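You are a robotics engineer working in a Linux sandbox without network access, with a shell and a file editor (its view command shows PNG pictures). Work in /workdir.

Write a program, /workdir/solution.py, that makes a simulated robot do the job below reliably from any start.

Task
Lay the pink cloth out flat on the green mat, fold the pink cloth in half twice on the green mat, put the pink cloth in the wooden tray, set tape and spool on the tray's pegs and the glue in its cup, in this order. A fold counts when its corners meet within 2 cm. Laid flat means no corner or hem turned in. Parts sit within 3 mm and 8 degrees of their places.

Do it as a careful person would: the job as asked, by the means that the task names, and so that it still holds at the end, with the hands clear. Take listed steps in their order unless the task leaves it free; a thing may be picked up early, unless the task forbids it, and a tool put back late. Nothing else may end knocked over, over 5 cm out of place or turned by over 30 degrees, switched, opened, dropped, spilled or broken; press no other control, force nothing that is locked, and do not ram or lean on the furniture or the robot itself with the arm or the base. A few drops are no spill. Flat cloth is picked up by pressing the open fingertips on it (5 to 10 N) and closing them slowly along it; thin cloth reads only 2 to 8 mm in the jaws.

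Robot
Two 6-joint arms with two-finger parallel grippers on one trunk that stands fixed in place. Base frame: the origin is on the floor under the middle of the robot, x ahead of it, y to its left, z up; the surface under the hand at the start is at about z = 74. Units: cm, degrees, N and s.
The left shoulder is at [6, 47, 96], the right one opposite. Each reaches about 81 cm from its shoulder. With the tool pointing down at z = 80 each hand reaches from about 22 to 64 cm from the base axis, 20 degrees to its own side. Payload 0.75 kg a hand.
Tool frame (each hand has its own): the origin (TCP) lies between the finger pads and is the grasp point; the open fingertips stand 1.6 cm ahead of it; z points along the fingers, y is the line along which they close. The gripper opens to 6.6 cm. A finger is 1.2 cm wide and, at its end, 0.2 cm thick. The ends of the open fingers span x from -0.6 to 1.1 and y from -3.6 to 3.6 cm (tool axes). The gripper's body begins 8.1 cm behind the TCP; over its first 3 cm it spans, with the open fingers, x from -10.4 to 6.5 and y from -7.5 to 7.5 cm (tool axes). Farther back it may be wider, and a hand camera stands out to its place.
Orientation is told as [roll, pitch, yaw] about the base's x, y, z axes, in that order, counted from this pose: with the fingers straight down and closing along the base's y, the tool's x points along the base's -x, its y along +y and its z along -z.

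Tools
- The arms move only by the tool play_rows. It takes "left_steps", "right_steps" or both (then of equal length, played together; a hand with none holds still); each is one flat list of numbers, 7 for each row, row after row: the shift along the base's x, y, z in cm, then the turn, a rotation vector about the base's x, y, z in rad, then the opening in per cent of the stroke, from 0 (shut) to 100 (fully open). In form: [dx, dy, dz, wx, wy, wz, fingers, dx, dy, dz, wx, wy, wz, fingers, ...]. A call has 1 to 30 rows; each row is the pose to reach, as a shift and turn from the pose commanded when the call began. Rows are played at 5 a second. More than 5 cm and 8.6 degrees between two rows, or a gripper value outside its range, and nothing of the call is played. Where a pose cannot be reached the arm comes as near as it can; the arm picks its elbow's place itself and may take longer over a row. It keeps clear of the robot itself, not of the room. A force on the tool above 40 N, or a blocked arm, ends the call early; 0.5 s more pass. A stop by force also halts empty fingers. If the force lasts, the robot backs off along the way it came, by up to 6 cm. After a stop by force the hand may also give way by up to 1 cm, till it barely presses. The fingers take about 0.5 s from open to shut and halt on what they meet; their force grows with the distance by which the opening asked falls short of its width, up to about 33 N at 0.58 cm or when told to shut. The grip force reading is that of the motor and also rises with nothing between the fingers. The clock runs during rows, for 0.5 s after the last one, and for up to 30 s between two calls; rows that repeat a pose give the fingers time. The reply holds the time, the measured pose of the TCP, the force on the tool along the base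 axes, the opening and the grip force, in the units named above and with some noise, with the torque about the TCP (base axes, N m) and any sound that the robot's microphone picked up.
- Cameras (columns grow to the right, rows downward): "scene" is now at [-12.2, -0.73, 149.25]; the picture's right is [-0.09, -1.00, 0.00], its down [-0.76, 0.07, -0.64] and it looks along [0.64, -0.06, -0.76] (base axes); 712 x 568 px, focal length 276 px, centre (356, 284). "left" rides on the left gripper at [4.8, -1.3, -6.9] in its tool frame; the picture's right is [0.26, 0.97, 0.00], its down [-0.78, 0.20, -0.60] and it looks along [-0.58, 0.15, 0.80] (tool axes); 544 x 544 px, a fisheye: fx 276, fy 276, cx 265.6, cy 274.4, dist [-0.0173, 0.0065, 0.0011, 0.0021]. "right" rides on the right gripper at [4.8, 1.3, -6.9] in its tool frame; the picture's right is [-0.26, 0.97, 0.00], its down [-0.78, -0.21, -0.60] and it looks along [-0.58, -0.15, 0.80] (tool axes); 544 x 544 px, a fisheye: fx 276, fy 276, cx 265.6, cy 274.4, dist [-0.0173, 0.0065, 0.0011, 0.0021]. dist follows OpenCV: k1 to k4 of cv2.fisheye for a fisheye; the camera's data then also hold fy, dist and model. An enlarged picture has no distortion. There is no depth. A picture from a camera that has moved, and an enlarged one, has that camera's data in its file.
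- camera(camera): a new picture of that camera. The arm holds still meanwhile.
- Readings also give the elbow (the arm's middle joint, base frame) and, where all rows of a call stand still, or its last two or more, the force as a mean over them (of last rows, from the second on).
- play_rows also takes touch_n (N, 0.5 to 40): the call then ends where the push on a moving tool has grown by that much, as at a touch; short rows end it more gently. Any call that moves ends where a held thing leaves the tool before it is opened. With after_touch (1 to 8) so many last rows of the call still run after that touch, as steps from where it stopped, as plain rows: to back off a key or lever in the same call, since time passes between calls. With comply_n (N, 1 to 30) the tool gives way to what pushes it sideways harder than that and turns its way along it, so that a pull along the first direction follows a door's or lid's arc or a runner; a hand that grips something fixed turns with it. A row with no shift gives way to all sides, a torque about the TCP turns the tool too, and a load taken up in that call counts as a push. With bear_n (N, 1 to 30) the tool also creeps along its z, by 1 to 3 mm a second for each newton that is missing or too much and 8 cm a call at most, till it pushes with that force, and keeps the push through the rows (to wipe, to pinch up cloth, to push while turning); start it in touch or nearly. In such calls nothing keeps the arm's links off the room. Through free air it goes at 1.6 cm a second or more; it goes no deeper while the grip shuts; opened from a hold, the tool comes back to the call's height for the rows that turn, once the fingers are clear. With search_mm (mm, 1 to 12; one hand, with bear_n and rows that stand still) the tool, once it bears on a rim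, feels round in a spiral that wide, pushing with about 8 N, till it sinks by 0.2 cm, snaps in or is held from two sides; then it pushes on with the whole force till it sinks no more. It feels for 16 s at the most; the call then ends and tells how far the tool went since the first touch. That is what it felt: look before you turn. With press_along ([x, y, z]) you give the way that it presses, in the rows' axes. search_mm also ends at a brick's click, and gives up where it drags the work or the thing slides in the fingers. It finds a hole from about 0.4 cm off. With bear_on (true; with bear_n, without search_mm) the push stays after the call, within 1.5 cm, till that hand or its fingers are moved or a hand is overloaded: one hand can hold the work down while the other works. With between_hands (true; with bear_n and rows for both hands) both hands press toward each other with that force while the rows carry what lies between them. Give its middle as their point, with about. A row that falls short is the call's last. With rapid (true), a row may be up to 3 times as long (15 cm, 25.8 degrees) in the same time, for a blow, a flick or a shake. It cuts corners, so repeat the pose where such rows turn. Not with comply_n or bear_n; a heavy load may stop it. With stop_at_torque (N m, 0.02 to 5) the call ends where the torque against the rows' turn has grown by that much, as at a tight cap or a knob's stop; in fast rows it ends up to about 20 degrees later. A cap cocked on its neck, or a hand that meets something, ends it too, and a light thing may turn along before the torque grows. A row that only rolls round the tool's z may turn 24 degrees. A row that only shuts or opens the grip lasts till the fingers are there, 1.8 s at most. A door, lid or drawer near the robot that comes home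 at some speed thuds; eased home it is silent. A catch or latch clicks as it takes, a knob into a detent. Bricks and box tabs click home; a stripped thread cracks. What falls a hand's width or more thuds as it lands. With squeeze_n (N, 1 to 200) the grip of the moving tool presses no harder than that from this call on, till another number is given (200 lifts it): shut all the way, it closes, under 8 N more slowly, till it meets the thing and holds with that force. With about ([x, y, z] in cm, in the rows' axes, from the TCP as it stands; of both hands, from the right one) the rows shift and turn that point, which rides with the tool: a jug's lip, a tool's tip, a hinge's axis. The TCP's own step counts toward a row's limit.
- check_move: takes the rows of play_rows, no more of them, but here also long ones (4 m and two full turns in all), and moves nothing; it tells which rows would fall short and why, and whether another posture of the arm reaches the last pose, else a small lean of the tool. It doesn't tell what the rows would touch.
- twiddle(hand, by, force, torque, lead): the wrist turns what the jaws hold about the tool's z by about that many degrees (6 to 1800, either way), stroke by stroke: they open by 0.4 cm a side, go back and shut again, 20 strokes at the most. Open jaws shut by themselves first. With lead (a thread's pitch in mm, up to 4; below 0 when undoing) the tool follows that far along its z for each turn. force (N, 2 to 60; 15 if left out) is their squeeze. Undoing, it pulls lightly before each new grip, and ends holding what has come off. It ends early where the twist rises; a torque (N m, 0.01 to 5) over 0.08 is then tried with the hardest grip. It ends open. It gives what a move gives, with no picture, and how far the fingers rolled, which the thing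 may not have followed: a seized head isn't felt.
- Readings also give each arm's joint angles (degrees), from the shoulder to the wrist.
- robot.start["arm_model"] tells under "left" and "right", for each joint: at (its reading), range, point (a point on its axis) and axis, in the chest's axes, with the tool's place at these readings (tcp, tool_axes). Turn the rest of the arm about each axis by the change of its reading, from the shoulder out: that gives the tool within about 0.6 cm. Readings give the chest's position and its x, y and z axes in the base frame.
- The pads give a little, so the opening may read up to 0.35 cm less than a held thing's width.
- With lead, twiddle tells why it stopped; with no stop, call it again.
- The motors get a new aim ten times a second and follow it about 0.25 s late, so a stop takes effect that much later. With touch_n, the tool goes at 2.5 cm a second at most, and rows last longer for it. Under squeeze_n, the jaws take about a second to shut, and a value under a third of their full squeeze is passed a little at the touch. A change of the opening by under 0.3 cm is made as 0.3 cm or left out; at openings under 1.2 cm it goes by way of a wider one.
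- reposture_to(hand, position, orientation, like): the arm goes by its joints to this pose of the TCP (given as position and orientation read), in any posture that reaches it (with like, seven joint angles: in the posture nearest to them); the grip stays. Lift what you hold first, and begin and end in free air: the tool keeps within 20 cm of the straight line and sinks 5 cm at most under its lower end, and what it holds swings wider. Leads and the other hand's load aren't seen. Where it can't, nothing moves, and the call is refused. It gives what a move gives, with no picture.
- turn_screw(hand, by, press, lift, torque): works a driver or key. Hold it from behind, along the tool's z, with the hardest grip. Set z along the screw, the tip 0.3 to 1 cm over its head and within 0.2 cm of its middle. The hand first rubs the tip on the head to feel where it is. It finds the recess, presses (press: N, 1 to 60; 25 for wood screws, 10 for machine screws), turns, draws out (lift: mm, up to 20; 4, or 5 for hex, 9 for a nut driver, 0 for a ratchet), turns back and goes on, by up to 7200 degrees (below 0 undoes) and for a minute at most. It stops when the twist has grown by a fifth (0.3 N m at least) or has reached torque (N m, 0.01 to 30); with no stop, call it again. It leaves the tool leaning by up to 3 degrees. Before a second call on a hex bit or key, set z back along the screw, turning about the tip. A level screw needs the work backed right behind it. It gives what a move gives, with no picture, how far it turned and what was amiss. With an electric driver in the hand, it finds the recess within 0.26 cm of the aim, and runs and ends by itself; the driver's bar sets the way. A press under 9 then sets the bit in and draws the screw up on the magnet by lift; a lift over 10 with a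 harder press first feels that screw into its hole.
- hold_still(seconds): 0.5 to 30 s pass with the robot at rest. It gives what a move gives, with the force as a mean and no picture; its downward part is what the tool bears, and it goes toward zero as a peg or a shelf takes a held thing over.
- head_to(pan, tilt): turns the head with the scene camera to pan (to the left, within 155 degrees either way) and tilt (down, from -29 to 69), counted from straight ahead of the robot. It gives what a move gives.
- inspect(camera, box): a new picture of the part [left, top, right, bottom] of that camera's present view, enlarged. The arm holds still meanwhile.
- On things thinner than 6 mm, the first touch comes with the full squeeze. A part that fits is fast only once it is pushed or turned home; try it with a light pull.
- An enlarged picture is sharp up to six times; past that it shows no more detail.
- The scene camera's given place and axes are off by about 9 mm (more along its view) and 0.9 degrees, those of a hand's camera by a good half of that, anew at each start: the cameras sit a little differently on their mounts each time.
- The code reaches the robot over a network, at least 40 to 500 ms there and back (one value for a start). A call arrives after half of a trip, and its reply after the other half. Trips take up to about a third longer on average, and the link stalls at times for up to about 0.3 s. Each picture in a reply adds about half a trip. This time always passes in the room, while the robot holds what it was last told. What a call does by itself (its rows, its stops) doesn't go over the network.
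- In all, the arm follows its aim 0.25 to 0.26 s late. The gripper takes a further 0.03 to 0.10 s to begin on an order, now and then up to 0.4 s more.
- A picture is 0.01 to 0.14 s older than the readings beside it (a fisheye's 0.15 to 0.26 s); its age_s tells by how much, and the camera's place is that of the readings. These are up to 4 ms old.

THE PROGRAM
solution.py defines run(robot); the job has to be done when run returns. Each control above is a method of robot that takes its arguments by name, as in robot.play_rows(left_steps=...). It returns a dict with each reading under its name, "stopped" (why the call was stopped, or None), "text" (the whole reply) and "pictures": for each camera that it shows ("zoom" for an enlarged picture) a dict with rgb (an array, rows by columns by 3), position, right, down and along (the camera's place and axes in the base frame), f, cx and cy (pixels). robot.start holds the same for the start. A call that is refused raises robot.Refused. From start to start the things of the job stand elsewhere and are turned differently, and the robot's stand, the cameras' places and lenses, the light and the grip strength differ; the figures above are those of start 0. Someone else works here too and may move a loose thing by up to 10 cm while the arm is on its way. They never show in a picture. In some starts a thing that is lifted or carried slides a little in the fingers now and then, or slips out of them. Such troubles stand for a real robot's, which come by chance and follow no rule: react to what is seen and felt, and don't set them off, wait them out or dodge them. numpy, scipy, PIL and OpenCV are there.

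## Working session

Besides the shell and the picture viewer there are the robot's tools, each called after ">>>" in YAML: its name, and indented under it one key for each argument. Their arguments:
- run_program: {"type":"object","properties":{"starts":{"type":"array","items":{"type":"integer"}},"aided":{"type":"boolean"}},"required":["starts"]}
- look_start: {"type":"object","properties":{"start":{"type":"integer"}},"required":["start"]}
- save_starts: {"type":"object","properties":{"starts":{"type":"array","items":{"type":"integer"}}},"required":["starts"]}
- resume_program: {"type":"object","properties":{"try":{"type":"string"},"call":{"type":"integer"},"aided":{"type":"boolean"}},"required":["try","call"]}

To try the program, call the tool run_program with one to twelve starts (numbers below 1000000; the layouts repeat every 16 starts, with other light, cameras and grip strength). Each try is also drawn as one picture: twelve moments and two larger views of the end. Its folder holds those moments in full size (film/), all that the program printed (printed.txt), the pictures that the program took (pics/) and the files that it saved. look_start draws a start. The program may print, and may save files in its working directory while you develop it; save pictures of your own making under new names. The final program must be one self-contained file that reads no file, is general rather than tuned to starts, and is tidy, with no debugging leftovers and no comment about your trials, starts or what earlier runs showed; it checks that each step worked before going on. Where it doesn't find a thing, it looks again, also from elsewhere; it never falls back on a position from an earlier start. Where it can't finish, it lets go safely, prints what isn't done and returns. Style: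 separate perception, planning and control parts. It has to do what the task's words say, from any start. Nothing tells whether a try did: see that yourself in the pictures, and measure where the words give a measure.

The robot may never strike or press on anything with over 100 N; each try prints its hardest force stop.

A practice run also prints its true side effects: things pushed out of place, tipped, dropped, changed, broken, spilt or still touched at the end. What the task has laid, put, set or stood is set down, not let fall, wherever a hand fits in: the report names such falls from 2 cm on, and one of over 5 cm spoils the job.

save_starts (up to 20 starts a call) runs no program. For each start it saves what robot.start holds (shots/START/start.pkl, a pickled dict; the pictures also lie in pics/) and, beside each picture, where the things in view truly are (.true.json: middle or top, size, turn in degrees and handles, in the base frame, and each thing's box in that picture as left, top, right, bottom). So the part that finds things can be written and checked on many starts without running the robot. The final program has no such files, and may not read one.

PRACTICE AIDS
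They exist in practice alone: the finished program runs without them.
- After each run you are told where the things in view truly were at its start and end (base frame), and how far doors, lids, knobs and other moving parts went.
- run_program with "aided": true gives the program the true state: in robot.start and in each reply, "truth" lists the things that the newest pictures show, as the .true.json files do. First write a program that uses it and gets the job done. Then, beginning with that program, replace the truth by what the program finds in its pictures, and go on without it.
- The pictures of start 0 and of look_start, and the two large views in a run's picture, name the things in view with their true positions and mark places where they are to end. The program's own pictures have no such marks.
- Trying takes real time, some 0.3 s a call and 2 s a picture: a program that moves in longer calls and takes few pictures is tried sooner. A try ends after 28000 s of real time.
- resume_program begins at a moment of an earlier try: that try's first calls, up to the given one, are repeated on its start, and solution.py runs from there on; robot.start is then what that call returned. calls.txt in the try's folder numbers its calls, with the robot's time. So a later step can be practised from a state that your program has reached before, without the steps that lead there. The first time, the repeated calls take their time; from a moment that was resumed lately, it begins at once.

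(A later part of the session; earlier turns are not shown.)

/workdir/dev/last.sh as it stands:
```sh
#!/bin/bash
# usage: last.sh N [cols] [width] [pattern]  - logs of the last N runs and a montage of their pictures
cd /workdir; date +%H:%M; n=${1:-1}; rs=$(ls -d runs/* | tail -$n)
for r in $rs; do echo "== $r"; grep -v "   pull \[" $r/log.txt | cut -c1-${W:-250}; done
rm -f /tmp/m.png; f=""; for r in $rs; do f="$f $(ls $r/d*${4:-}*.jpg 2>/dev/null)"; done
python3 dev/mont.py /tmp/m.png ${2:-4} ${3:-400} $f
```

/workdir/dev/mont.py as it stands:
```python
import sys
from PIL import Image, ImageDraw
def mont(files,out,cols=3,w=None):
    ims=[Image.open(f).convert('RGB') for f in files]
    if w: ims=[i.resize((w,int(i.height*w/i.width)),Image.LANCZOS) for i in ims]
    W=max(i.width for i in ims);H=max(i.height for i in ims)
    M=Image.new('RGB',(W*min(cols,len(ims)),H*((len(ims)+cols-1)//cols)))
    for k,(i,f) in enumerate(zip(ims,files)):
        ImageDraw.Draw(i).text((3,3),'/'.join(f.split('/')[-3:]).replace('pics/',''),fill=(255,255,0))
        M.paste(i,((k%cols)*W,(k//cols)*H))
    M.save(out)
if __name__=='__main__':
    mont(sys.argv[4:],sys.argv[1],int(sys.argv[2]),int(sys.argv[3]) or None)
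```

```bash
cd /workdir; dev/last.sh 2 7 270
```

```text
10:17
== runs/158_start2
[1 305s] 145 exp_up(F) 10:09:27
[2 305s]   look d001_scene.jpg cover 0.48 [[65.7, 2.1, 74.4], [65.5, 2.2, 74.3], [31.1, 5.8, 74.3], [31.6, 5.5, 74.4]] 0.48
[3 305s]   look d002_scene.jpg cover 0.48 [[65.7, 2.1, 74.4], [65.5, 2.2, 74.3], [31.1, 5.8, 74.3], [31.6, 5.5, 74.4]] 0.48
[8 317s]    gathered left d003_gathered_l.jpg [ 0.42 -0.73  0.27] 2.79
[11 324s]      mouth d004_mouth.jpg aside 2.4 depth 0.2
[13 330s]      slid [('l', -44, array([-0.1 ,  0.01,  0.3 ]))]
[14 330s]      bite left d005_bite.jpg cover 0.1 tail 6.7 true tail 6.2 out 1.6 z 0.1 tipz 0.31 want 2.30
[16 333s]      bite left d006_bite.jpg cover 1.4 tail 2.4 true tail 1.8 out 1.7 z 1.4 tipz 0.60 want 2.30
[18 335s]   took left True 0.21
[20 337s]   look d007_scene.jpg cover 0.44 [[65.0, 2.8, 74.4], [65.4, 2.4, 74.3], [33.2, 2.5, 81.4], [33.8, 2.4, 81.4]] 0.46
[20 337s]   layers depth -3.10
[25 350s]    gathered right d008_gathered_r.jpg [0.81 0.56 0.03] 0.77
[29 358s]      mouth d009_mouth.jpg aside -0.3 depth -0.8
[31 362s]      slid [('r', 33, array([ 0.03, -0.22,  0.44]))]
[32 362s]      bite right d010_bite.jpg cover 0.1 tail 5.4 true tail 5.3 out -13.4 z 2.3 tipz 0.44 want 2.00
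[34 364s]      bite right d011_bite.jpg cover 0.5 tail 3.5 true tail 1.9 out -12.8 z 2.3 tipz 0.64 want 2.00
[37 368s]   took right True 0.21
[38 368s]   overhangs [array([2.72, 1.62]), array([2.2 , 0.85])]
[39 368s]   HELD shut d012_shut.jpg corner-tips [-1.9  1.8  0.9] [-1.3  1.8  1. ] tips [32.6  3.1  1.3] [30.1 -7.7  1.1] far [64.6  2.5  0. ] [64.2  2.9  0.1] [0.21, 0.21]
[39 368s] STAGE turn_over [0.21, 0.21]
[41 373s]   look d013_scene.jpg cover 0.24 [[55.1, 3.1, 74.4], [55.5, 2.7, 74.3], [30.8, 4.6, 91.6], [31.2, 5.0, 91.2]] 0.36
[43 377s]    corner d014_corner.jpg moved [-0.1   1.32] err [ 0.54 -0.43]
[44 377s]    corner d015_corner.jpg moved [1.27 0.98] err [  1.72 -13.69]
[46 381s]    goal [52.58 -4.79] -1.78 13.35
[47 381s]   HELD down  corner-tips [2.1 0.7 1.5] [1.2 1.1 1.3] tips [52.7  2.   1.8] [ 52.3 -11.5   1.7] far [54.5  4.   0. ] [54.1  4.3  0.1] [0.2, 0.21]
[54 393s]   look d017_scene.jpg cover 0.25 [[54.2, 3.5, 74.4], [54.6, 3.2, 74.3], [55.2, 2.8, 74.5], [55.0, 2.6, 74.4]] 0.26
[54 393s]   folded? 2 flaw 1.03 rough 0.00 cover 0.252 sides [18.13 17.82 17.05 17.57] diag [25.13 24.76] dents [0.13 0.17 0.06 0.19] cham [0.85 0.61 0.38 0.23] ext 13.9 mid [46.06 -4.61] TRUE gap 1.2 far-near L [0.2 0.2 0.1] R [ 0.4 -0.3 -0.1] L-R [
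[54 393s] Traceback (most recent call last):
  File "solution.py", line 2752, in run
    try: _run(_Robot(robot))
         ~~~~^^^^^^^^^^^^^^^
  File "solution.py", line 2245, in run
    exec(cmd, globals(), dict(rig=rig, F=Folder(rig), S=Stower(rig)))
    ~~~~^^^^^^^^^^^^^^^^^^^^^^^^^^^^^^^^^^^^^^^^^^^^^^^^^^^^^^^^^^^^^
  File "<string>", line 1, in <module>
  File "solution.py", line 2667, in exp_up
    if ok and fold: F.turn_over(strip, o, 0.8, (0.6, 0.0)); F.checked(2)
                                                            ~~~~~~~~~^^^
  File "solution.py", line 1900, in checked
    raise Spoilt(f"the cloth does not lie true after {folds} folds")
<run_path>.Spoilt: the cloth does not lie true after 2 folds

[54 393s] real time 186
== runs/159_start2
[1 305s] 145 exp_up(F, L=(7.5,3.5,8.0,2.8), R=(6.0, 2.0, 8.0, 0.0, 1.5)) 10:13:02
[2 305s]   look d001_scene.jpg cover 0.48 [[65.7, 2.1, 74.4], [65.5, 2.2, 74.3], [31.1, 5.8, 74.3], [31.6, 5.5, 74.4]] 0.48
[3 305s]   look d002_scene.jpg cover 0.48 [[65.7, 2.1, 74.4], [65.5, 2.2, 74.3], [31.1, 5.8, 74.3], [31.6, 5.5, 74.4]] 0.48
[8 318s]    gathered left d003_gathered_l.jpg [ 0.55 -0.76  0.26] 2.86
[11 325s]      mouth d004_mouth.jpg aside 2.1 depth 0.4
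[13 331s]      slid [('l', -45, array([-0.2 , -0.19,  0.38]))]
[14 331s]      bite left d005_bite.jpg cover 0.5 tail 7.5 true tail 7.0 out 2.3 z 0.1 tipz 0.39 want 2.30
[16 333s]      bite left d006_bite.jpg cover 1.6 tail 2.5 true tail 2.3 out 1.7 z 1.3 tipz 0.43 want 2.30
[18 336s]   took left True 0.21
[20 338s]   look d007_scene.jpg cover 0.44 [[64.9, 2.7, 74.4], [65.3, 2.5, 74.3], [32.9, 2.8, 81.4], [33.0, 2.4, 81.4]] 0.46
[20 338s]   layers depth -3.23
[25 351s]    gathered right d008_gathered_r.jpg [0.89 0.72 0.1 ] 0.31
[26 353s]    lifted 0.31
[30 360s]      mouth d009_mouth.jpg aside -0.0 depth -1.0
[32 366s]      slid [('r', 32, array([ 0.02, -0.11,  0.49]))]
[33 366s]      bite right d010_bite.jpg cover 0.1 tail 5.3 true tail 5.1 out -13.5 z 2.2 tipz 0.49 want 2.00
[35 368s]      bite right d011_bite.jpg cover 0.1 tail 2.9 true tail 1.8 out -13.4 z 2.1 tipz 0.48 want 2.00
[38 376s]   took right True 0.22
[39 376s]   overhangs [array([3.28, 2.18]), array([2.37, 1.1 ])]
[40 376s]   HELD shut d012_shut.jpg corner-tips [-2.3  2.5  0.9] [-2.1  2.2  0.9] tips [32.6  2.8  1.2] [29.9 -8.1  1. ] far [63.9  2.4  0. ] [63.4  2.6  0.1] [0.21, 0.22]
[40 376s] STAGE turn_over [0.21, 0.22]
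[42 381s]   look d013_scene.jpg cover 0.25 [[55.0, 2.7, 74.4], [55.6, 2.5, 74.3], [30.2, 3.1, 92.2], [30.7, 2.8, 92.0]] 0.36
[44 385s]    corner d014_corner.jpg moved [ 0.18 -1.22] err [ 0.08 -0.27]
[45 385s]    corner d015_corner.jpg moved [0.39 0.92] err [ -2.67 -16.08]
[47 388s]    goal [52.   -5.05] -5.58 12.36
[48 388s]   HELD down  corner-tips [2.3 0.6 2.1] [1.9 0.8 1.6] tips [52.5  1.1  1.7] [ 51.4 -11.1   1.7] far [55.6  3.3  0. ] [55.4  3.3  0.1] [0.21, 0.27]
[55 401s]   look d017_scene.jpg cover 0.25 [[55.5, 2.5, 74.4], [55.7, 2.5, 74.3], [55.6, 2.4, 74.5], [56.1, 1.0, 74.8]] 0.25
[55 401s]   folded? 2 flaw 1.42 rough 0.02 cover 0.252 sides [18.52 17.88 17.24 17.  ] diag [24.49 25.44] dents [0.08 0.24 0.14 0.32] cham [1.13 0.68 0.4  0.36] ext 15.3 mid [46.31 -4.07] TRUE gap 1.7 far-near L [-0.5  1.4 -0.3] R [ 0.2  0.  -0.1] L-
[55 401s] Traceback (most recent call last):
  File "solution.py", line 2752, in run
    try: _run(_Robot(robot))
         ~~~~^^^^^^^^^^^^^^^
  File "solution.py", line 2245, in run
    exec(cmd, globals(), dict(rig=rig, F=Folder(rig), S=Stower(rig)))
    ~~~~^^^^^^^^^^^^^^^^^^^^^^^^^^^^^^^^^^^^^^^^^^^^^^^^^^^^^^^^^^^^^
  File "<string>", line 1, in <module>
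  File "solution.py", line 2667, in exp_up
    if ok and fold: F.turn_over(strip, o, 0.8, (0.6, 0.0)); F.checked(2)
                                                            ~~~~~~~~~^^^
  File "solution.py", line 1900, in checked
    raise Spoilt(f"the cloth does not lie true after {folds} folds")
<run_path>.Spoilt: the cloth does not lie true after 2 folds

[55 401s] real time 259
```

View /tmp/m.png

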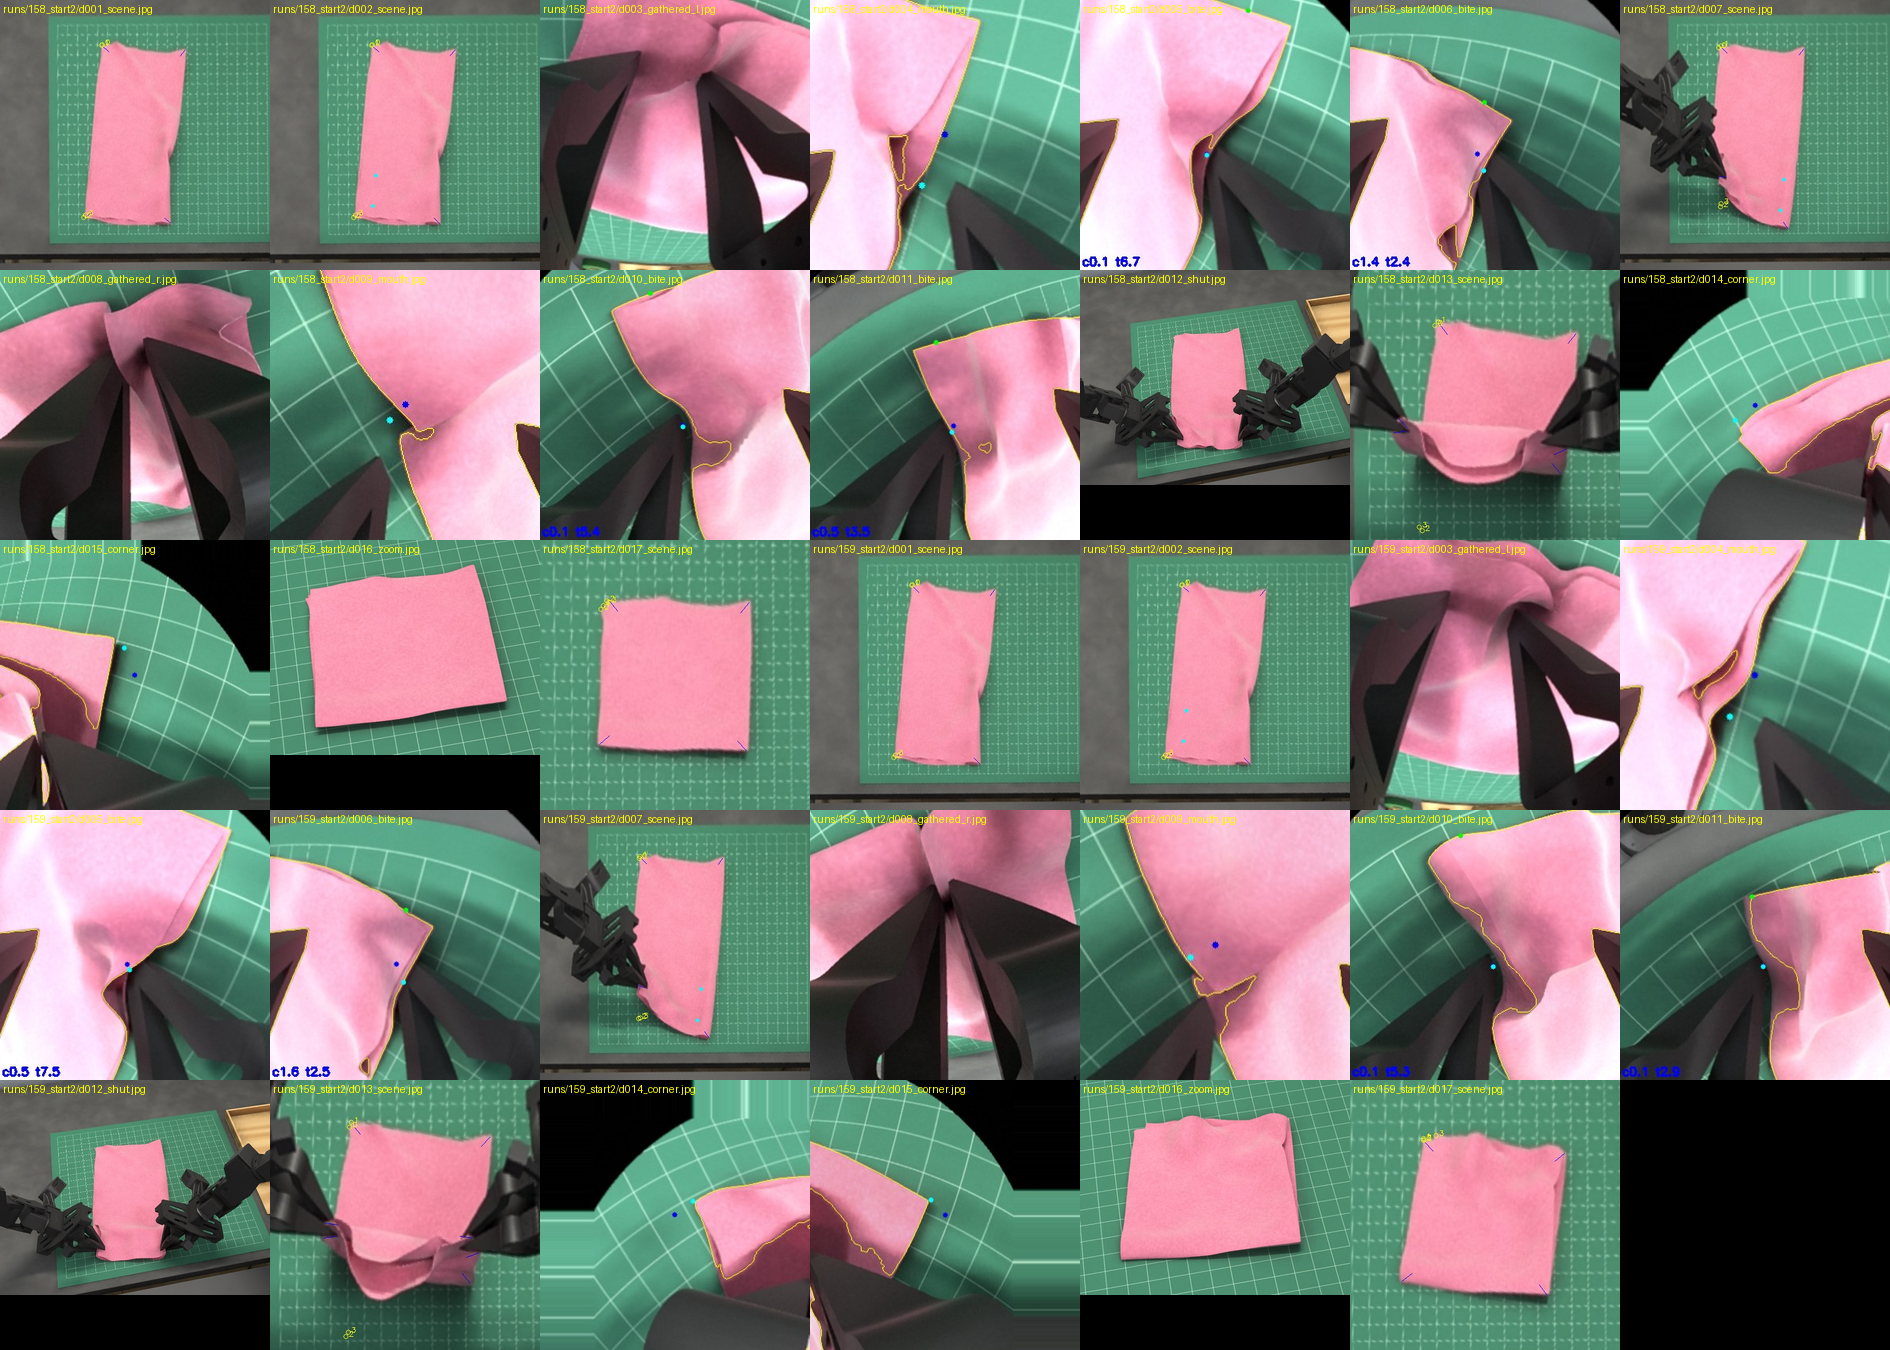

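```bash
cd /workdir; grep -H -E "STOWED|SNAP (start|done)" runs/1[3-5]*/log.txt | sed -E 's/runs\/([0-9]+_start[0-9]+)\/log.txt:/\1 /' | cut -c1-200 | tail -40; grep -h "folded? 2" runs/1[2-5]*/log.txt | sed -E 's/far-near.*//' | cut -c1-230
```

```text
131_start13 [67 428s] STOWED True
132_start8 [67 399s] STOWED True
133_start13 [3 397s]   SNAP start d002_start.jpg gap 1.6 [[0.8, 0.6, -0.2], [-0.0, -0.8, 0.1], [0.1, 0.2, 0.0], [-0.1, -0.2, -0.0]] 0.00 [ 32.75 -43.58 102.38]
133_start13 [24 429s]   SNAP done d009_done.jpg gap 3.7 [[0.3, 0.1, 0.0], [-0.8, -3.3, -1.0], [0.1, 0.0, 0.5], [-0.1, -0.1, -0.0]] 2.04 [ 32.82 -43.24 102.64]
134_start13 [3 397s]   SNAP start d002_start.jpg gap 1.6 [[0.8, 0.6, -0.2], [-0.0, -0.8, 0.1], [0.1, 0.2, 0.0], [-0.1, -0.2, -0.0]] 0.00 [ 32.75 -43.58 102.38]
134_start13 [29 448s]   SNAP done d009_done.jpg gap 4.2 [[0.0, 0.2, -0.1], [0.0, -3.6, 0.2], [0.4, 0.7, 0.1], [-0.1, -0.2, -0.1]] 1.99 [ 32.7  -43.17 102.41]
135_start13 [3 397s]   SNAP start d002_start.jpg gap 1.6 [[0.8, 0.6, -0.2], [-0.0, -0.8, 0.1], [0.1, 0.2, 0.0], [-0.1, -0.2, -0.0]] 0.00 [ 32.75 -43.58 102.38]
135_start13 [21 428s]   SNAP done d008_done.jpg gap 4.0 [[0.4, 2.1, -0.2], [0.0, -2.0, 0.1], [0.0, 0.0, 0.1], [-0.1, -0.1, -0.1]] 6.19 [ 32.7  -43.18 102.62]
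136_start13 [3 397s]   SNAP start d002_start.jpg gap 1.6 [[0.8, 0.6, -0.2], [-0.0, -0.8, 0.1], [0.1, 0.2, 0.0], [-0.1, -0.2, -0.0]] 0.00 [ 32.75 -43.58 102.38]
136_start13 [37 482s]   SNAP done d010_done.jpg gap 30.0 [[0.4, 27.4, 0.1], [-2.8, -0.9, 1.4], [-0.4, -2.6, -0.1], [3.6, 0.9, -0.1]] 1.96 [ 32.76 -43.32 102.77]
137_start13 [3 397s]   SNAP start d002_start.jpg gap 1.6 [[0.8, 0.6, -0.2], [-0.0, -0.8, 0.1], [0.1, 0.2, 0.0], [-0.1, -0.2, -0.0]] 0.00 [ 32.75 -43.58 102.38]
137_start13 [37 481s]   SNAP done d010_done.jpg gap 30.3 [[-6.4, 14.6, 1.3], [5.2, -11.1, -0.7], [9.6, -11.1, -0.7], [-5.2, 11.0, 0.7]] 1.98 [ 32.66 -43.28 102.51]
138_start13 [3 397s]   SNAP start d002_start.jpg gap 1.6 [[0.8, 0.6, -0.2], [-0.0, -0.8, 0.1], [0.1, 0.2, 0.0], [-0.1, -0.2, -0.0]] 0.00 [ 32.75 -43.58 102.38]
138_start13 [23 437s]   SNAP done d009_done.jpg gap 25.7 [[-5.5, -1.5, -1.2], [4.4, -23.2, -1.2], [0.2, 2.0, 1.2], [-0.2, 1.5, 1.2]] 6.20 [ 32.74 -43.13 102.67]
139_start13 [4 378s]   SNAP start d002_start.jpg gap 1.5 [[0.8, -0.4, -0.1], [-0.8, -0.2, 0.2], [0.2, 0.2, 0.1], [-0.2, 0.2, -0.1]] 1.38 [ 32.87 -43.1  102.9 ]
139_start13 [21 410s]   SNAP done d007_done.jpg gap 2.6 [[0.6, 0.2, -0.2], [-2.0, -0.2, 0.2], [0.2, -0.5, 0.0], [-0.2, 0.4, -0.0]] 6.15 [ 32.85 -43.26 102.45]
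139_start13 [23 410s] STOWED True
140_start13 [4 378s]   SNAP start d002_start.jpg gap 1.5 [[0.8, -0.4, -0.1], [-0.8, -0.2, 0.2], [0.2, 0.2, 0.1], [-0.2, 0.2, -0.1]] 1.38 [ 32.87 -43.1  102.9 ]
140_start13 [21 417s]   SNAP done d007_done.jpg gap 2.2 [[-0.3, 0.4, -0.1], [0.3, -1.7, 0.2], [0.4, 0.3, 0.1], [-0.5, -0.3, -0.1]] 6.24 [ 32.92 -43.51 102.82]
140_start13 [23 417s] STOWED True
141_start6 [251 580s] STOWED False gap 1.3 [[-0.5, 0.2, 0.5], [0.3, -0.1, -0.2], [-0.4, 0.3, -0.2], [0.6, -0.3, -0.2]]
141_start6 [268 617s] STOWED True gap 1.6 [[-0.4, -0.7, 0.4], [0.6, 0.5, -0.1], [-0.4, -0.3, -0.2], [0.1, 0.4, -0.1]]
141_start7 [169 372s] STOWED False gap 2.2 [[-0.1, -0.2, 0.5], [0.8, -0.4, 0.2], [-0.9, 0.9, -0.5], [0.1, -0.4, -0.1]]
141_start7 [186 413s] STOWED False gap 2.7 [[-1.0, -0.8, -0.2], [1.2, 0.8, 0.2], [-0.6, -0.6, -0.2], [0.6, 0.5, 0.2]]
141_start7 [191 417s] STOWED False gap 2.7 [[-1.0, -0.8, -0.2], [1.2, 0.8, 0.2], [-0.6, -0.6, -0.2], [0.6, 0.5, 0.2]]
141_start7 [196 420s] STOWED False gap 2.7 [[-1.0, -0.8, -0.2], [1.2, 0.8, 0.2], [-0.6, -0.6, -0.2], [0.6, 0.5, 0.2]]
141_start7 [201 423s] STOWED False gap 2.7 [[-1.0, -0.8, -0.2], [1.2, 0.8, 0.2], [-0.6, -0.6, -0.2], [0.6, 0.5, 0.2]]
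141_start9 [245 563s] STOWED False gap 1.8 [[0.8, -0.3, 0.1], [-0.4, 0.7, -0.0], [-1.0, -0.5, -0.1], [0.6, 0.2, -0.0]]
141_start9 [262 600s] STOWED True gap 2.5 [[0.6, 0.2, 0.3], [0.0, -1.0, 0.0], [0.1, -0.6, 0.2], [-0.8, 1.3, -0.6]]
145_start10 [207 393s] STOWED False gap 2.8 [[-0.2, -1.1, 1.6], [0.9, -0.0, -0.6], [-0.6, 0.5, -0.5], [-0.2, 0.7, -0.6]]
145_start10 [224 429s] STOWED True gap 7.8 [[3.4, -2.3, 0.3], [3.0, -0.3, -1.6], [-3.1, 1.2, 0.6], [-3.4, 1.5, 0.7]]
[29 333s]   folded? 2 flaw 0.43 cover 0.244 sides [16.73 17.53 17.43 17.43] diag [24.49 24.38] dents [0.18 0.03 0.09 0.13] cham [0.71 0.29 0.31 0.23] ext 18.0 mid [46.54 -1.65] TRUE gap 2.4 
[39 351s]   folded? 2 flaw 0.58 cover 0.247 sides [17.68 17.57 17.19 17.13] diag [24.79 24.4 ] dents [0.07 0.1  0.09 0.22] cham [0.61 0.67 0.6  0.08] ext 16.2 mid [ 52.87 -13.78] TRUE gap 2.6 
[58 384s]   folded? 2 flaw 1.78 cover 0.258 sides [18.44 18.88 16.5  18.  ] diag [24.28 26.44] dents [0.17 0.51 0.37 0.43] cham [0.54 1.38 0.92 0.83] ext 11.2 mid [ 55.22 -46.95] TRUE gap 2.6 
[29 370s]   folded? 2 flaw 0.89 cover 0.246 sides [17.99 17.57 17.05 17.1 ] diag [24.93 24.35] dents [0.12 0.21 0.1  0.13] cham [0.75 0.96 0.68 0.31] ext 12.2 mid [46.82 -4.53] TRUE gap 17.2 
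[39 388s]   folded? 2 flaw 10.17 cover 0.252 sides [20.06 27.27 16.95 13.3 ] diag [26.92 25.95] dents [0.19 2.12 1.42 0.16] cham [0.54 3.43 7.37 1.34] ext 17.1 mid [50.36 -9.53] TRUE gap 20.0 
[62 437s]   folded? 2 flaw 7.75 rough 0.05 cover 0.273 sides [13.16 17.7  18.72 24.85] diag [23.67 28.7 ] dents [0.13 0.13 0.15 1.03] cham [0.46 0.07 0.11 2.31] ext 15.5 mid [40.2  -6.57] TRUE gap 11.3 
[38 377s]   folded? 2 flaw 0.35 rough 0.00 cover 0.244 sides [17.31 17.34 17.21 17.45] diag [24.89 24.1 ] dents [0.08 0.1  0.04 0.16] cham [0.53 0.22 0.32 0.11] ext 10.5 mid [43.34 -3.24] TRUE gap 1.5 
[48 395s]   folded? 2 flaw 0.38 rough 0.01 cover 0.241 sides [17.18 17.25 17.39 17.17] diag [24.12 24.66] dents [0.07 0.14 0.07 0.17] cham [0.27 0.46 0.31 0.29] ext 15.1 mid [48.31 -9.67] TRUE gap 1.6 
[67 428s]   folded? 2 flaw 3.19 rough 0.19 cover 0.268 sides [18.59 20.29 17.02 17.7 ] diag [26.97 24.96] dents [0.11 0.2  0.42 0.31] cham [1.12 0.57 2.23 0.01] ext 11.1 mid [ 51.62 -40.92] TRUE gap 3.7 
[38 346s]   folded? 2 flaw 1.08 rough 0.11 cover 0.238 sides [16.7  18.14 16.52 17.48] diag [22.96 25.66] dents [0.13 0.13 0.03 0.2 ] cham [0.37 0.75 0.1  1.17] ext 17.6 mid [43.29 -2.69] TRUE gap 1.4 
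[48 366s]   folded? 2 flaw 1.71 rough 0.10 cover 0.249 sides [16.88 17.3  18.81 17.14] diag [24.89 24.66] dents [0.32 0.13 0.14 0.27] cham [1.09 0.46 0.73 0.2 ] ext 14.1 mid [ 52.45 -14.47] TRUE gap 2.0 
[67 399s]   folded? 2 flaw 3.00 rough 0.09 cover 0.277 sides [17.33 20.1  19.02 18.17] diag [24.99 27.65] dents [0.15 0.67 0.26 0.42] cham [0.05 1.31 0.85 0.91] ext 11.3 mid [ 55.58 -48.74] TRUE gap 3.8 
[23 410s]   folded? 2 flaw 1.99 rough 0.10 cover 0.205 sides [14.35 16.19 15.82 17.99] diag [24.08 21.35] dents [0.3  0.72 0.03 0.15] cham [0.8  0.7  0.22 0.29] ext 11.0 mid [ 52.21 -43.59] TRUE gap 2.6 
[23 417s]   folded? 2 flaw 2.83 rough 0.06 cover 0.243 sides [18.08 19.93 16.08 15.47] diag [24.69 24.24] dents [0.06 0.28 0.43 0.41] cham [ 0.34  0.79  1.44 -0.58] ext 11.0 mid [ 52.72 -42.63] TRUE gap 2.2 
[297 747s]   folded? 2 flaw 6.86 rough 0.09 cover 0.286 sides [12.62 17.45 20.71 23.96] diag [23.21 28.93] dents [0.05 0.06 0.1  1.09] cham [ 0.24 -0.02  0.17  2.73] ext 15.1 mid [46.8  -5.68] TRUE gap 10.8 
[307 737s]   folded? 2 flaw 1.12 rough 0.03 cover 0.251 sides [17.13 18.11 18.22 16.87] diag [25.09 24.61] dents [0.18 0.12 0.19 0.39] cham [ 0.16  0.62  0.86 -0.25] ext 11.5 mid [44.07 -2.53] TRUE gap 2.8 
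[193 452s]   folded? 2 flaw 2.06 rough 0.19 cover 0.240 sides [16.09 17.49 16.27 19.16] diag [23.67 25.17] dents [0.03 0.02 0.21 0.33] cham [0.76 0.19 0.05 0.65] ext 13.2 mid [43.99 -5.39] TRUE gap 1.9 
[248 580s]   folded? 2 flaw 0.63 rough 0.01 cover 0.250 sides [17.14 17.73 17.49 17.49] diag [24.8  24.58] dents [0.04 0.21 0.11 0.24] cham [0.55 0.28 0.72 0.11] ext 15.1 mid [45.37 -2.68] TRUE gap 1.3 
[166 372s]   folded? 2 flaw 0.61 rough 0.01 cover 0.241 sides [16.21 17.61 17.14 17.71] diag [24.12 24.44] dents [0.04 0.06 0.08 0.3 ] cham [0.89 0.35 0.15 0.37] ext 11.8 mid [45.37 -5.73] TRUE gap 2.2 
[242 563s]   folded? 2 flaw 0.85 rough 0.07 cover 0.231 sides [15.86 17.33 16.4  17.8 ] diag [23.67 24.02] dents [0.21 0.05 0.06 0.44] cham [0.42 0.08 0.26 0.98] ext 11.5 mid [45.98 -2.71] TRUE gap 1.8 
[204 393s]   folded? 2 flaw 0.51 rough 0.03 cover 0.238 sides [16.69 17.48 16.7  17.29] diag [23.64 24.55] dents [0.11 0.18 0.1  0.24] cham [0.38 0.28 0.07 0.21] ext 13.5 mid [48.94 -5.09] TRUE gap 2.8 
[191 372s]   folded? 2 flaw 1.48 rough 0.08 cover 0.250 sides [17.49 18.22 15.66 18.58] diag [24.79 24.71] dents [0.24 0.18 0.23 0.25] cham [0.98 0.32 0.4  0.37] ext 17.9 mid [46.84 -2.74] TRUE gap 2.3 
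[43 362s]   folded? 2 flaw 0.67 rough 0.11 cover 0.236 sides [15.89 17.56 17.6  17.31] diag [24.05 24.27] dents [0.09 0.17 0.05 0.47] cham [0.74 0.17 0.28 1.03] ext 17.0 mid [48.15 -2.18] TRUE gap 4.9 
[30 358s]   folded? 2 flaw 1.96 rough 0.04 cover 0.248 sides [18.1  16.53 19.06 17.83] diag [26.66 23.84] dents [0.68 0.58 0.3  0.14] cham [2.06 1.   2.76 0.3 ] ext 15.0 mid [44.37 -3.13] TRUE gap 6.5 
[54 393s]   folded? 2 flaw 1.03 rough 0.00 cover 0.252 sides [18.13 17.82 17.05 17.57] diag [25.13 24.76] dents [0.13 0.17 0.06 0.19] cham [0.85 0.61 0.38 0.23] ext 13.9 mid [46.06 -4.61] TRUE gap 1.2 
[55 401s]   folded? 2 flaw 1.42 rough 0.02 cover 0.252 sides [18.52 17.88 17.24 17.  ] diag [24.49 25.44] dents [0.08 0.24 0.14 0.32] cham [1.13 0.68 0.4  0.36] ext 15.3 mid [46.31 -4.07] TRUE gap 1.7 
```

```bash
cd /workdir; for r in runs/141_start* runs/145_start*; do grep -h -E "folded\? 1|STAGE (turn_strip|fold_once)" $r/log.txt | sed -E 's/cover [0-9.]+ //; s/diag.*cham/cham/; s/ext.*TRUE/TRUE/' | awk -v r=${r#runs/} '/fold_once/{n=0; next} /turn_strip/{t=1; next} {n++; if (n<=2) print r, (t?"T":" "), $0; t=0}' | cut -c1-210; done; grep -h "bite .* cover" runs/145_start*/log.txt | awk '{print $7}' | sort -n | uniq -c | tr '\n' ' '
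```

```text
141_start0   [239 616s]   folded? 1 flaw 0.40 rough 0.02 sides [17.49 35.1  17.23 35.5 ] cham [0.39 0.31 0.49 0.57] TRUE gap 1.8 far-near L [ 0.1 -0.2 -0.2] R [ 0.9 -0.7 -1.4]
141_start0 T [246 638s]   folded? 1 flaw 0.70 rough 0.01 sides [35.31 17.39 35.7  17.4 ] cham [ 0.55  1.26  0.43 -0.  ] TRUE gap 1.7 far-near L [ 0.3  0.1 -0.1] R [ 0.7  0.6 -1.4]
141_start1   [267 658s]   folded? 1 flaw 0.55 rough 0.04 sides [17.65 35.52 16.15 35.1 ] cham [0.47 0.5  0.18 0.41] TRUE gap 2.2 far-near L [ 2.1  0.  -0.5] R [-0.5  0.6  0. ]
141_start1 T [274 678s]   folded? 1 flaw 0.41 rough 0.02 sides [35.01 17.41 35.51 17.04] cham [0.45 0.25 0.41 0.14] TRUE gap 1.9 far-near L [-0.1  1.9 -0.4] R [-0.5 -0.6  0. ]
141_start14   [333 806s]   folded? 1 flaw 0.39 rough 0.00 sides [17.38 35.33 17.46 35.49] cham [0.38 0.27 0.31 0.62] TRUE gap 1.6 far-near L [ 0.3  0.8 -1.4] R [0.9 0.5 0.1]
141_start14 T [340 827s]   folded? 1 flaw 0.68 rough 0.00 sides [35.17 17.4  35.78 17.26] cham [0.16 0.42 0.21 0.18] TRUE gap 1.6 far-near L [-0.6  0.4 -1.4] R [-0.3  0.6  0. ]
141_start2   [153 372s]   folded? 1 flaw 0.47 rough 0.02 sides [17.57 34.99 17.12 35.11] cham [0.24 0.34 0.09 0.26] TRUE gap 1.9 far-near L [0.2 0.2 0. ] R [ 1.5  0.  -1.2]
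141_start2 T [160 393s]   folded? 1 flaw 0.40 rough 0.01 sides [35.02 17.5  35.31 17.34] cham [0.47 0.6  0.3  0.13] TRUE gap 1.7 far-near L [-0.2  0.3 -0.1] R [ 0.3  1.3 -1.1]
141_start6   [208 498s]   folded? 1 flaw 0.87 rough 0.02 sides [17.53 34.98 15.53 35.19] cham [0.73 0.38 0.17 0.35] TRUE gap 1.9 far-near L [ 0.7 -0.2 -0.6] R [-0.3 -1.3  1.4]
141_start6 T [215 520s]   folded? 1 flaw 0.50 rough 0.02 sides [34.83 17.51 35.6  16.41] cham [0.34 0.75 0.39 0.45] TRUE gap 2.0 far-near L [ 0.5  0.7 -0.4] R [ 1.2 -0.7  1.5]
141_start7   [126 293s]   folded? 1 flaw 0.56 rough 0.01 sides [17.37 35.08 16.53 35.24] cham [0.8  0.41 0.26 0.32] TRUE gap 1.5 far-near L [ 1.1 -0.7 -0.8] R [-0.8 -0.1 -0.4]
141_start7 T [133 314s]   folded? 1 flaw 0.68 rough 0.01 sides [35.28 17.29 35.78 17.14] cham [-0.04  1.17  0.39  0.27] TRUE gap 1.6 far-near L [ 0.9  1.1 -0.7] R [ 0.3 -1.3  0. ]
141_start9   [202 483s]   folded? 1 flaw 0.52 rough 0.01 sides [17.52 35.44 17.33 35.62] cham [0.66 0.53 0.3  0.85] TRUE gap 2.5 far-near L [-0.3  0.6  0. ] R [ 2.3  0.  -0.9]
141_start9 T [209 504s]   folded? 1 flaw 0.63 rough 0.00 sides [35.73 17.25 35.55 17.36] cham [ 0.92  0.45  0.45 -0.04] TRUE gap 2.4 far-near L [-0.6 -0.3  0. ] R [ 0.4  2.2 -0.9]
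145_start0   [164 357s]   folded? 1 flaw 0.38 rough 0.03 sides [17.48 34.77 16.85 34.57] cham [0.22 0.3  0.27 0.18] TRUE gap 2.6 far-near L [-0.3  0.7  0.2] R [ 1.7 -0.3 -1.9]
145_start0 T [171 380s]   folded? 1 flaw 0.41 rough 0.02 sides [34.57 17.3  35.09 17.11] cham [0.74 0.48 0.36 0.23] TRUE gap 2.5 far-near L [-0.7 -0.2  0.2] R [ 0.4  1.6 -1.9]
145_start1   [345 744s]   folded? 1 flaw 0.78 rough 0.04 sides [17.55 35.23 16.96 35.29] cham [1.4  0.3  0.03 0.69] TRUE gap 2.1 far-near L [-1.9 -0.2 -0.4] R [2.1 0.3 0. ]
145_start1 T [352 764s]   folded? 1 flaw 1.01 rough 0.03 sides [34.72 17.41 35.05 17.71] cham [1.01 1.82 0.33 0.08] TRUE gap 2.0 far-near L [ 0.2 -1.8 -0.5] R [-0.3  2.   0. ]
145_start10   [156 301s]   folded? 1 flaw 0.23 rough 0.02 sides [17.21 35.33 17.21 34.69] cham [0.08 0.24 0.38 0.22] TRUE gap 0.8 far-near L [ 0.3 -0.3 -0.1] R [ 0.8  0.2 -0.1]
145_start10 T [163 322s]   folded? 1 flaw 0.61 rough 0.00 sides [35.09 17.28 35.71 17.07] cham [0.49 0.72 0.34 0.15] TRUE gap 0.7 far-near L [0.6 0.3 0.1] R [ 0.2  0.7 -0.1]
145_start12   [166 337s]   folded? 1 flaw 0.39 rough 0.02 sides [17.32 35.46 17.47 34.41] cham [0.41 0.14 0.19 0.44] TRUE gap 1.1 far-near L [ 0.5  0.9 -0.1] R [ 1.  -0.5 -0.1]
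145_start12 T [173 358s]   folded? 1 flaw 1.00 rough 0.02 sides [34.95 17.41 36.1  17.4 ] cham [0.63 0.44 0.31 0.07] TRUE gap 1.1 far-near L [-0.9  0.5  0. ] R [ 0.   1.1 -0.1]
145_start15   [207 456s]   folded? 1 flaw 0.50 rough 0.01 sides [17.57 35.29 17.09 34.2 ] cham [-0.02  0.37  0.2   0.3 ] TRUE gap 0.8 far-near L [ 0.4  0.  -0.7] R [0.6 0.3 0.1]
145_start15 T [214 478s]   folded? 1 flaw 0.52 rough 0.01 sides [34.44 17.62 35.55 16.97] cham [0.1  0.52 0.45 0.07] TRUE gap 0.9 far-near L [ 0.1  0.5 -0.7] R [-0.1  0.6  0. ]
145_start2   [144 282s]   folded? 1 flaw 0.78 rough 0.06 sides [16.15 34.34 16.9  35.19] cham [0.86 0.23 1.15 0.2 ] TRUE gap 0.9 far-near L [ 0.3  0.6 -0.1] R [ 0.7  0.5 -0.1]
145_start2 T [151 304s]   folded? 1 flaw 0.69 rough 0.02 sides [35.79 16.38 34.1  17.2 ] cham [0.74 0.85 0.38 0.28] TRUE gap 0.6 far-near L [-0.5  0.3 -0.1] R [-0.2  0.1 -0.1]
145_start2   [323 640s]   folded? 1 flaw 0.40 rough 0.04 sides [17.35 35.22 17.5  34.95] cham [0.29 0.44 0.1  0.56] TRUE gap 1.1 far-near L [-0.4  1.   0.3] R [ 0.3 -0.2 -0.1]
145_start2 T [330 661s]   folded? 1 flaw 0.52 rough 0.02 sides [34.97 17.5  35.62 17.32] cham [0.55 0.65 0.34 0.19] TRUE gap 1.0 far-near L [-0.9 -0.1  0.3] R [ 0.3  0.3 -0.1]
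145_start4   [310 630s]   folded? 1 flaw 0.58 rough 0.02 sides [17.34 35.28 16.45 35.08] cham [0.41 0.56 1.05 0.73] TRUE gap 1.6 far-near L [-0.4  0.3 -0.1] R [ 1.3  0.5 -0.7]
145_start4 T [317 650s]   folded? 1 flaw 0.49 rough 0.01 sides [35.25 17.46 35.28 16.89] cham [0.83 0.31 0.38 0.89] TRUE gap 1.5 far-near L [-0.3 -0.2  0. ] R [-0.2  1.3 -0.8]
145_start5   [392 816s]   folded? 1 flaw 0.58 rough 0.04 sides [17.42 35.64 16.54 34.43] cham [0.57 0.97 0.68 1.05] TRUE gap 1.8 far-near L [ 0.7  0.3 -0.1] R [-0.7 -1.7  0. ]
145_start5 T [399 838s]   folded? 1 flaw 0.71 rough 0.05 sides [34.24 17.21 34.4  17.41] cham [1.27 0.55 0.41 0.41] TRUE gap 2.0 far-near L [-0.3  0.8 -0.1] R [ 1.7 -1.   0. ]
145_start7   [232 483s]   folded? 1 flaw 0.37 rough 0.01 sides [17.3  35.2  17.2  34.59] cham [-0.07  0.64  0.14  0.31] TRUE gap 0.9 far-near L [ 0.7 -0.4  0.2] R [ 0.5  0.2 -0.7]
145_start7 T [239 504s]   folded? 1 flaw 0.49 rough 0.01 sides [34.5  17.24 35.59 16.99] cham [0.32 0.45 0.43 0.06] TRUE gap 0.9 far-near L [0.5 0.7 0.2] R [-0.1  0.4 -0.6]
     93 0.1       4 0.2       8 0.3       3 0.4       5 0.5      10 0.6       2 0.7       4 0.8       4 0.9       6 1.0       9 1.1       7 1.2       5 1.3       8 1.4       9 1.5       7 1.6      12 1.7       7 1.8      13 1.9       8 2.0       9 2.1       7 2.2       1 2.3       2 2.4       1 2.5       1 2.6       3 2.7       1 2.8 
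```

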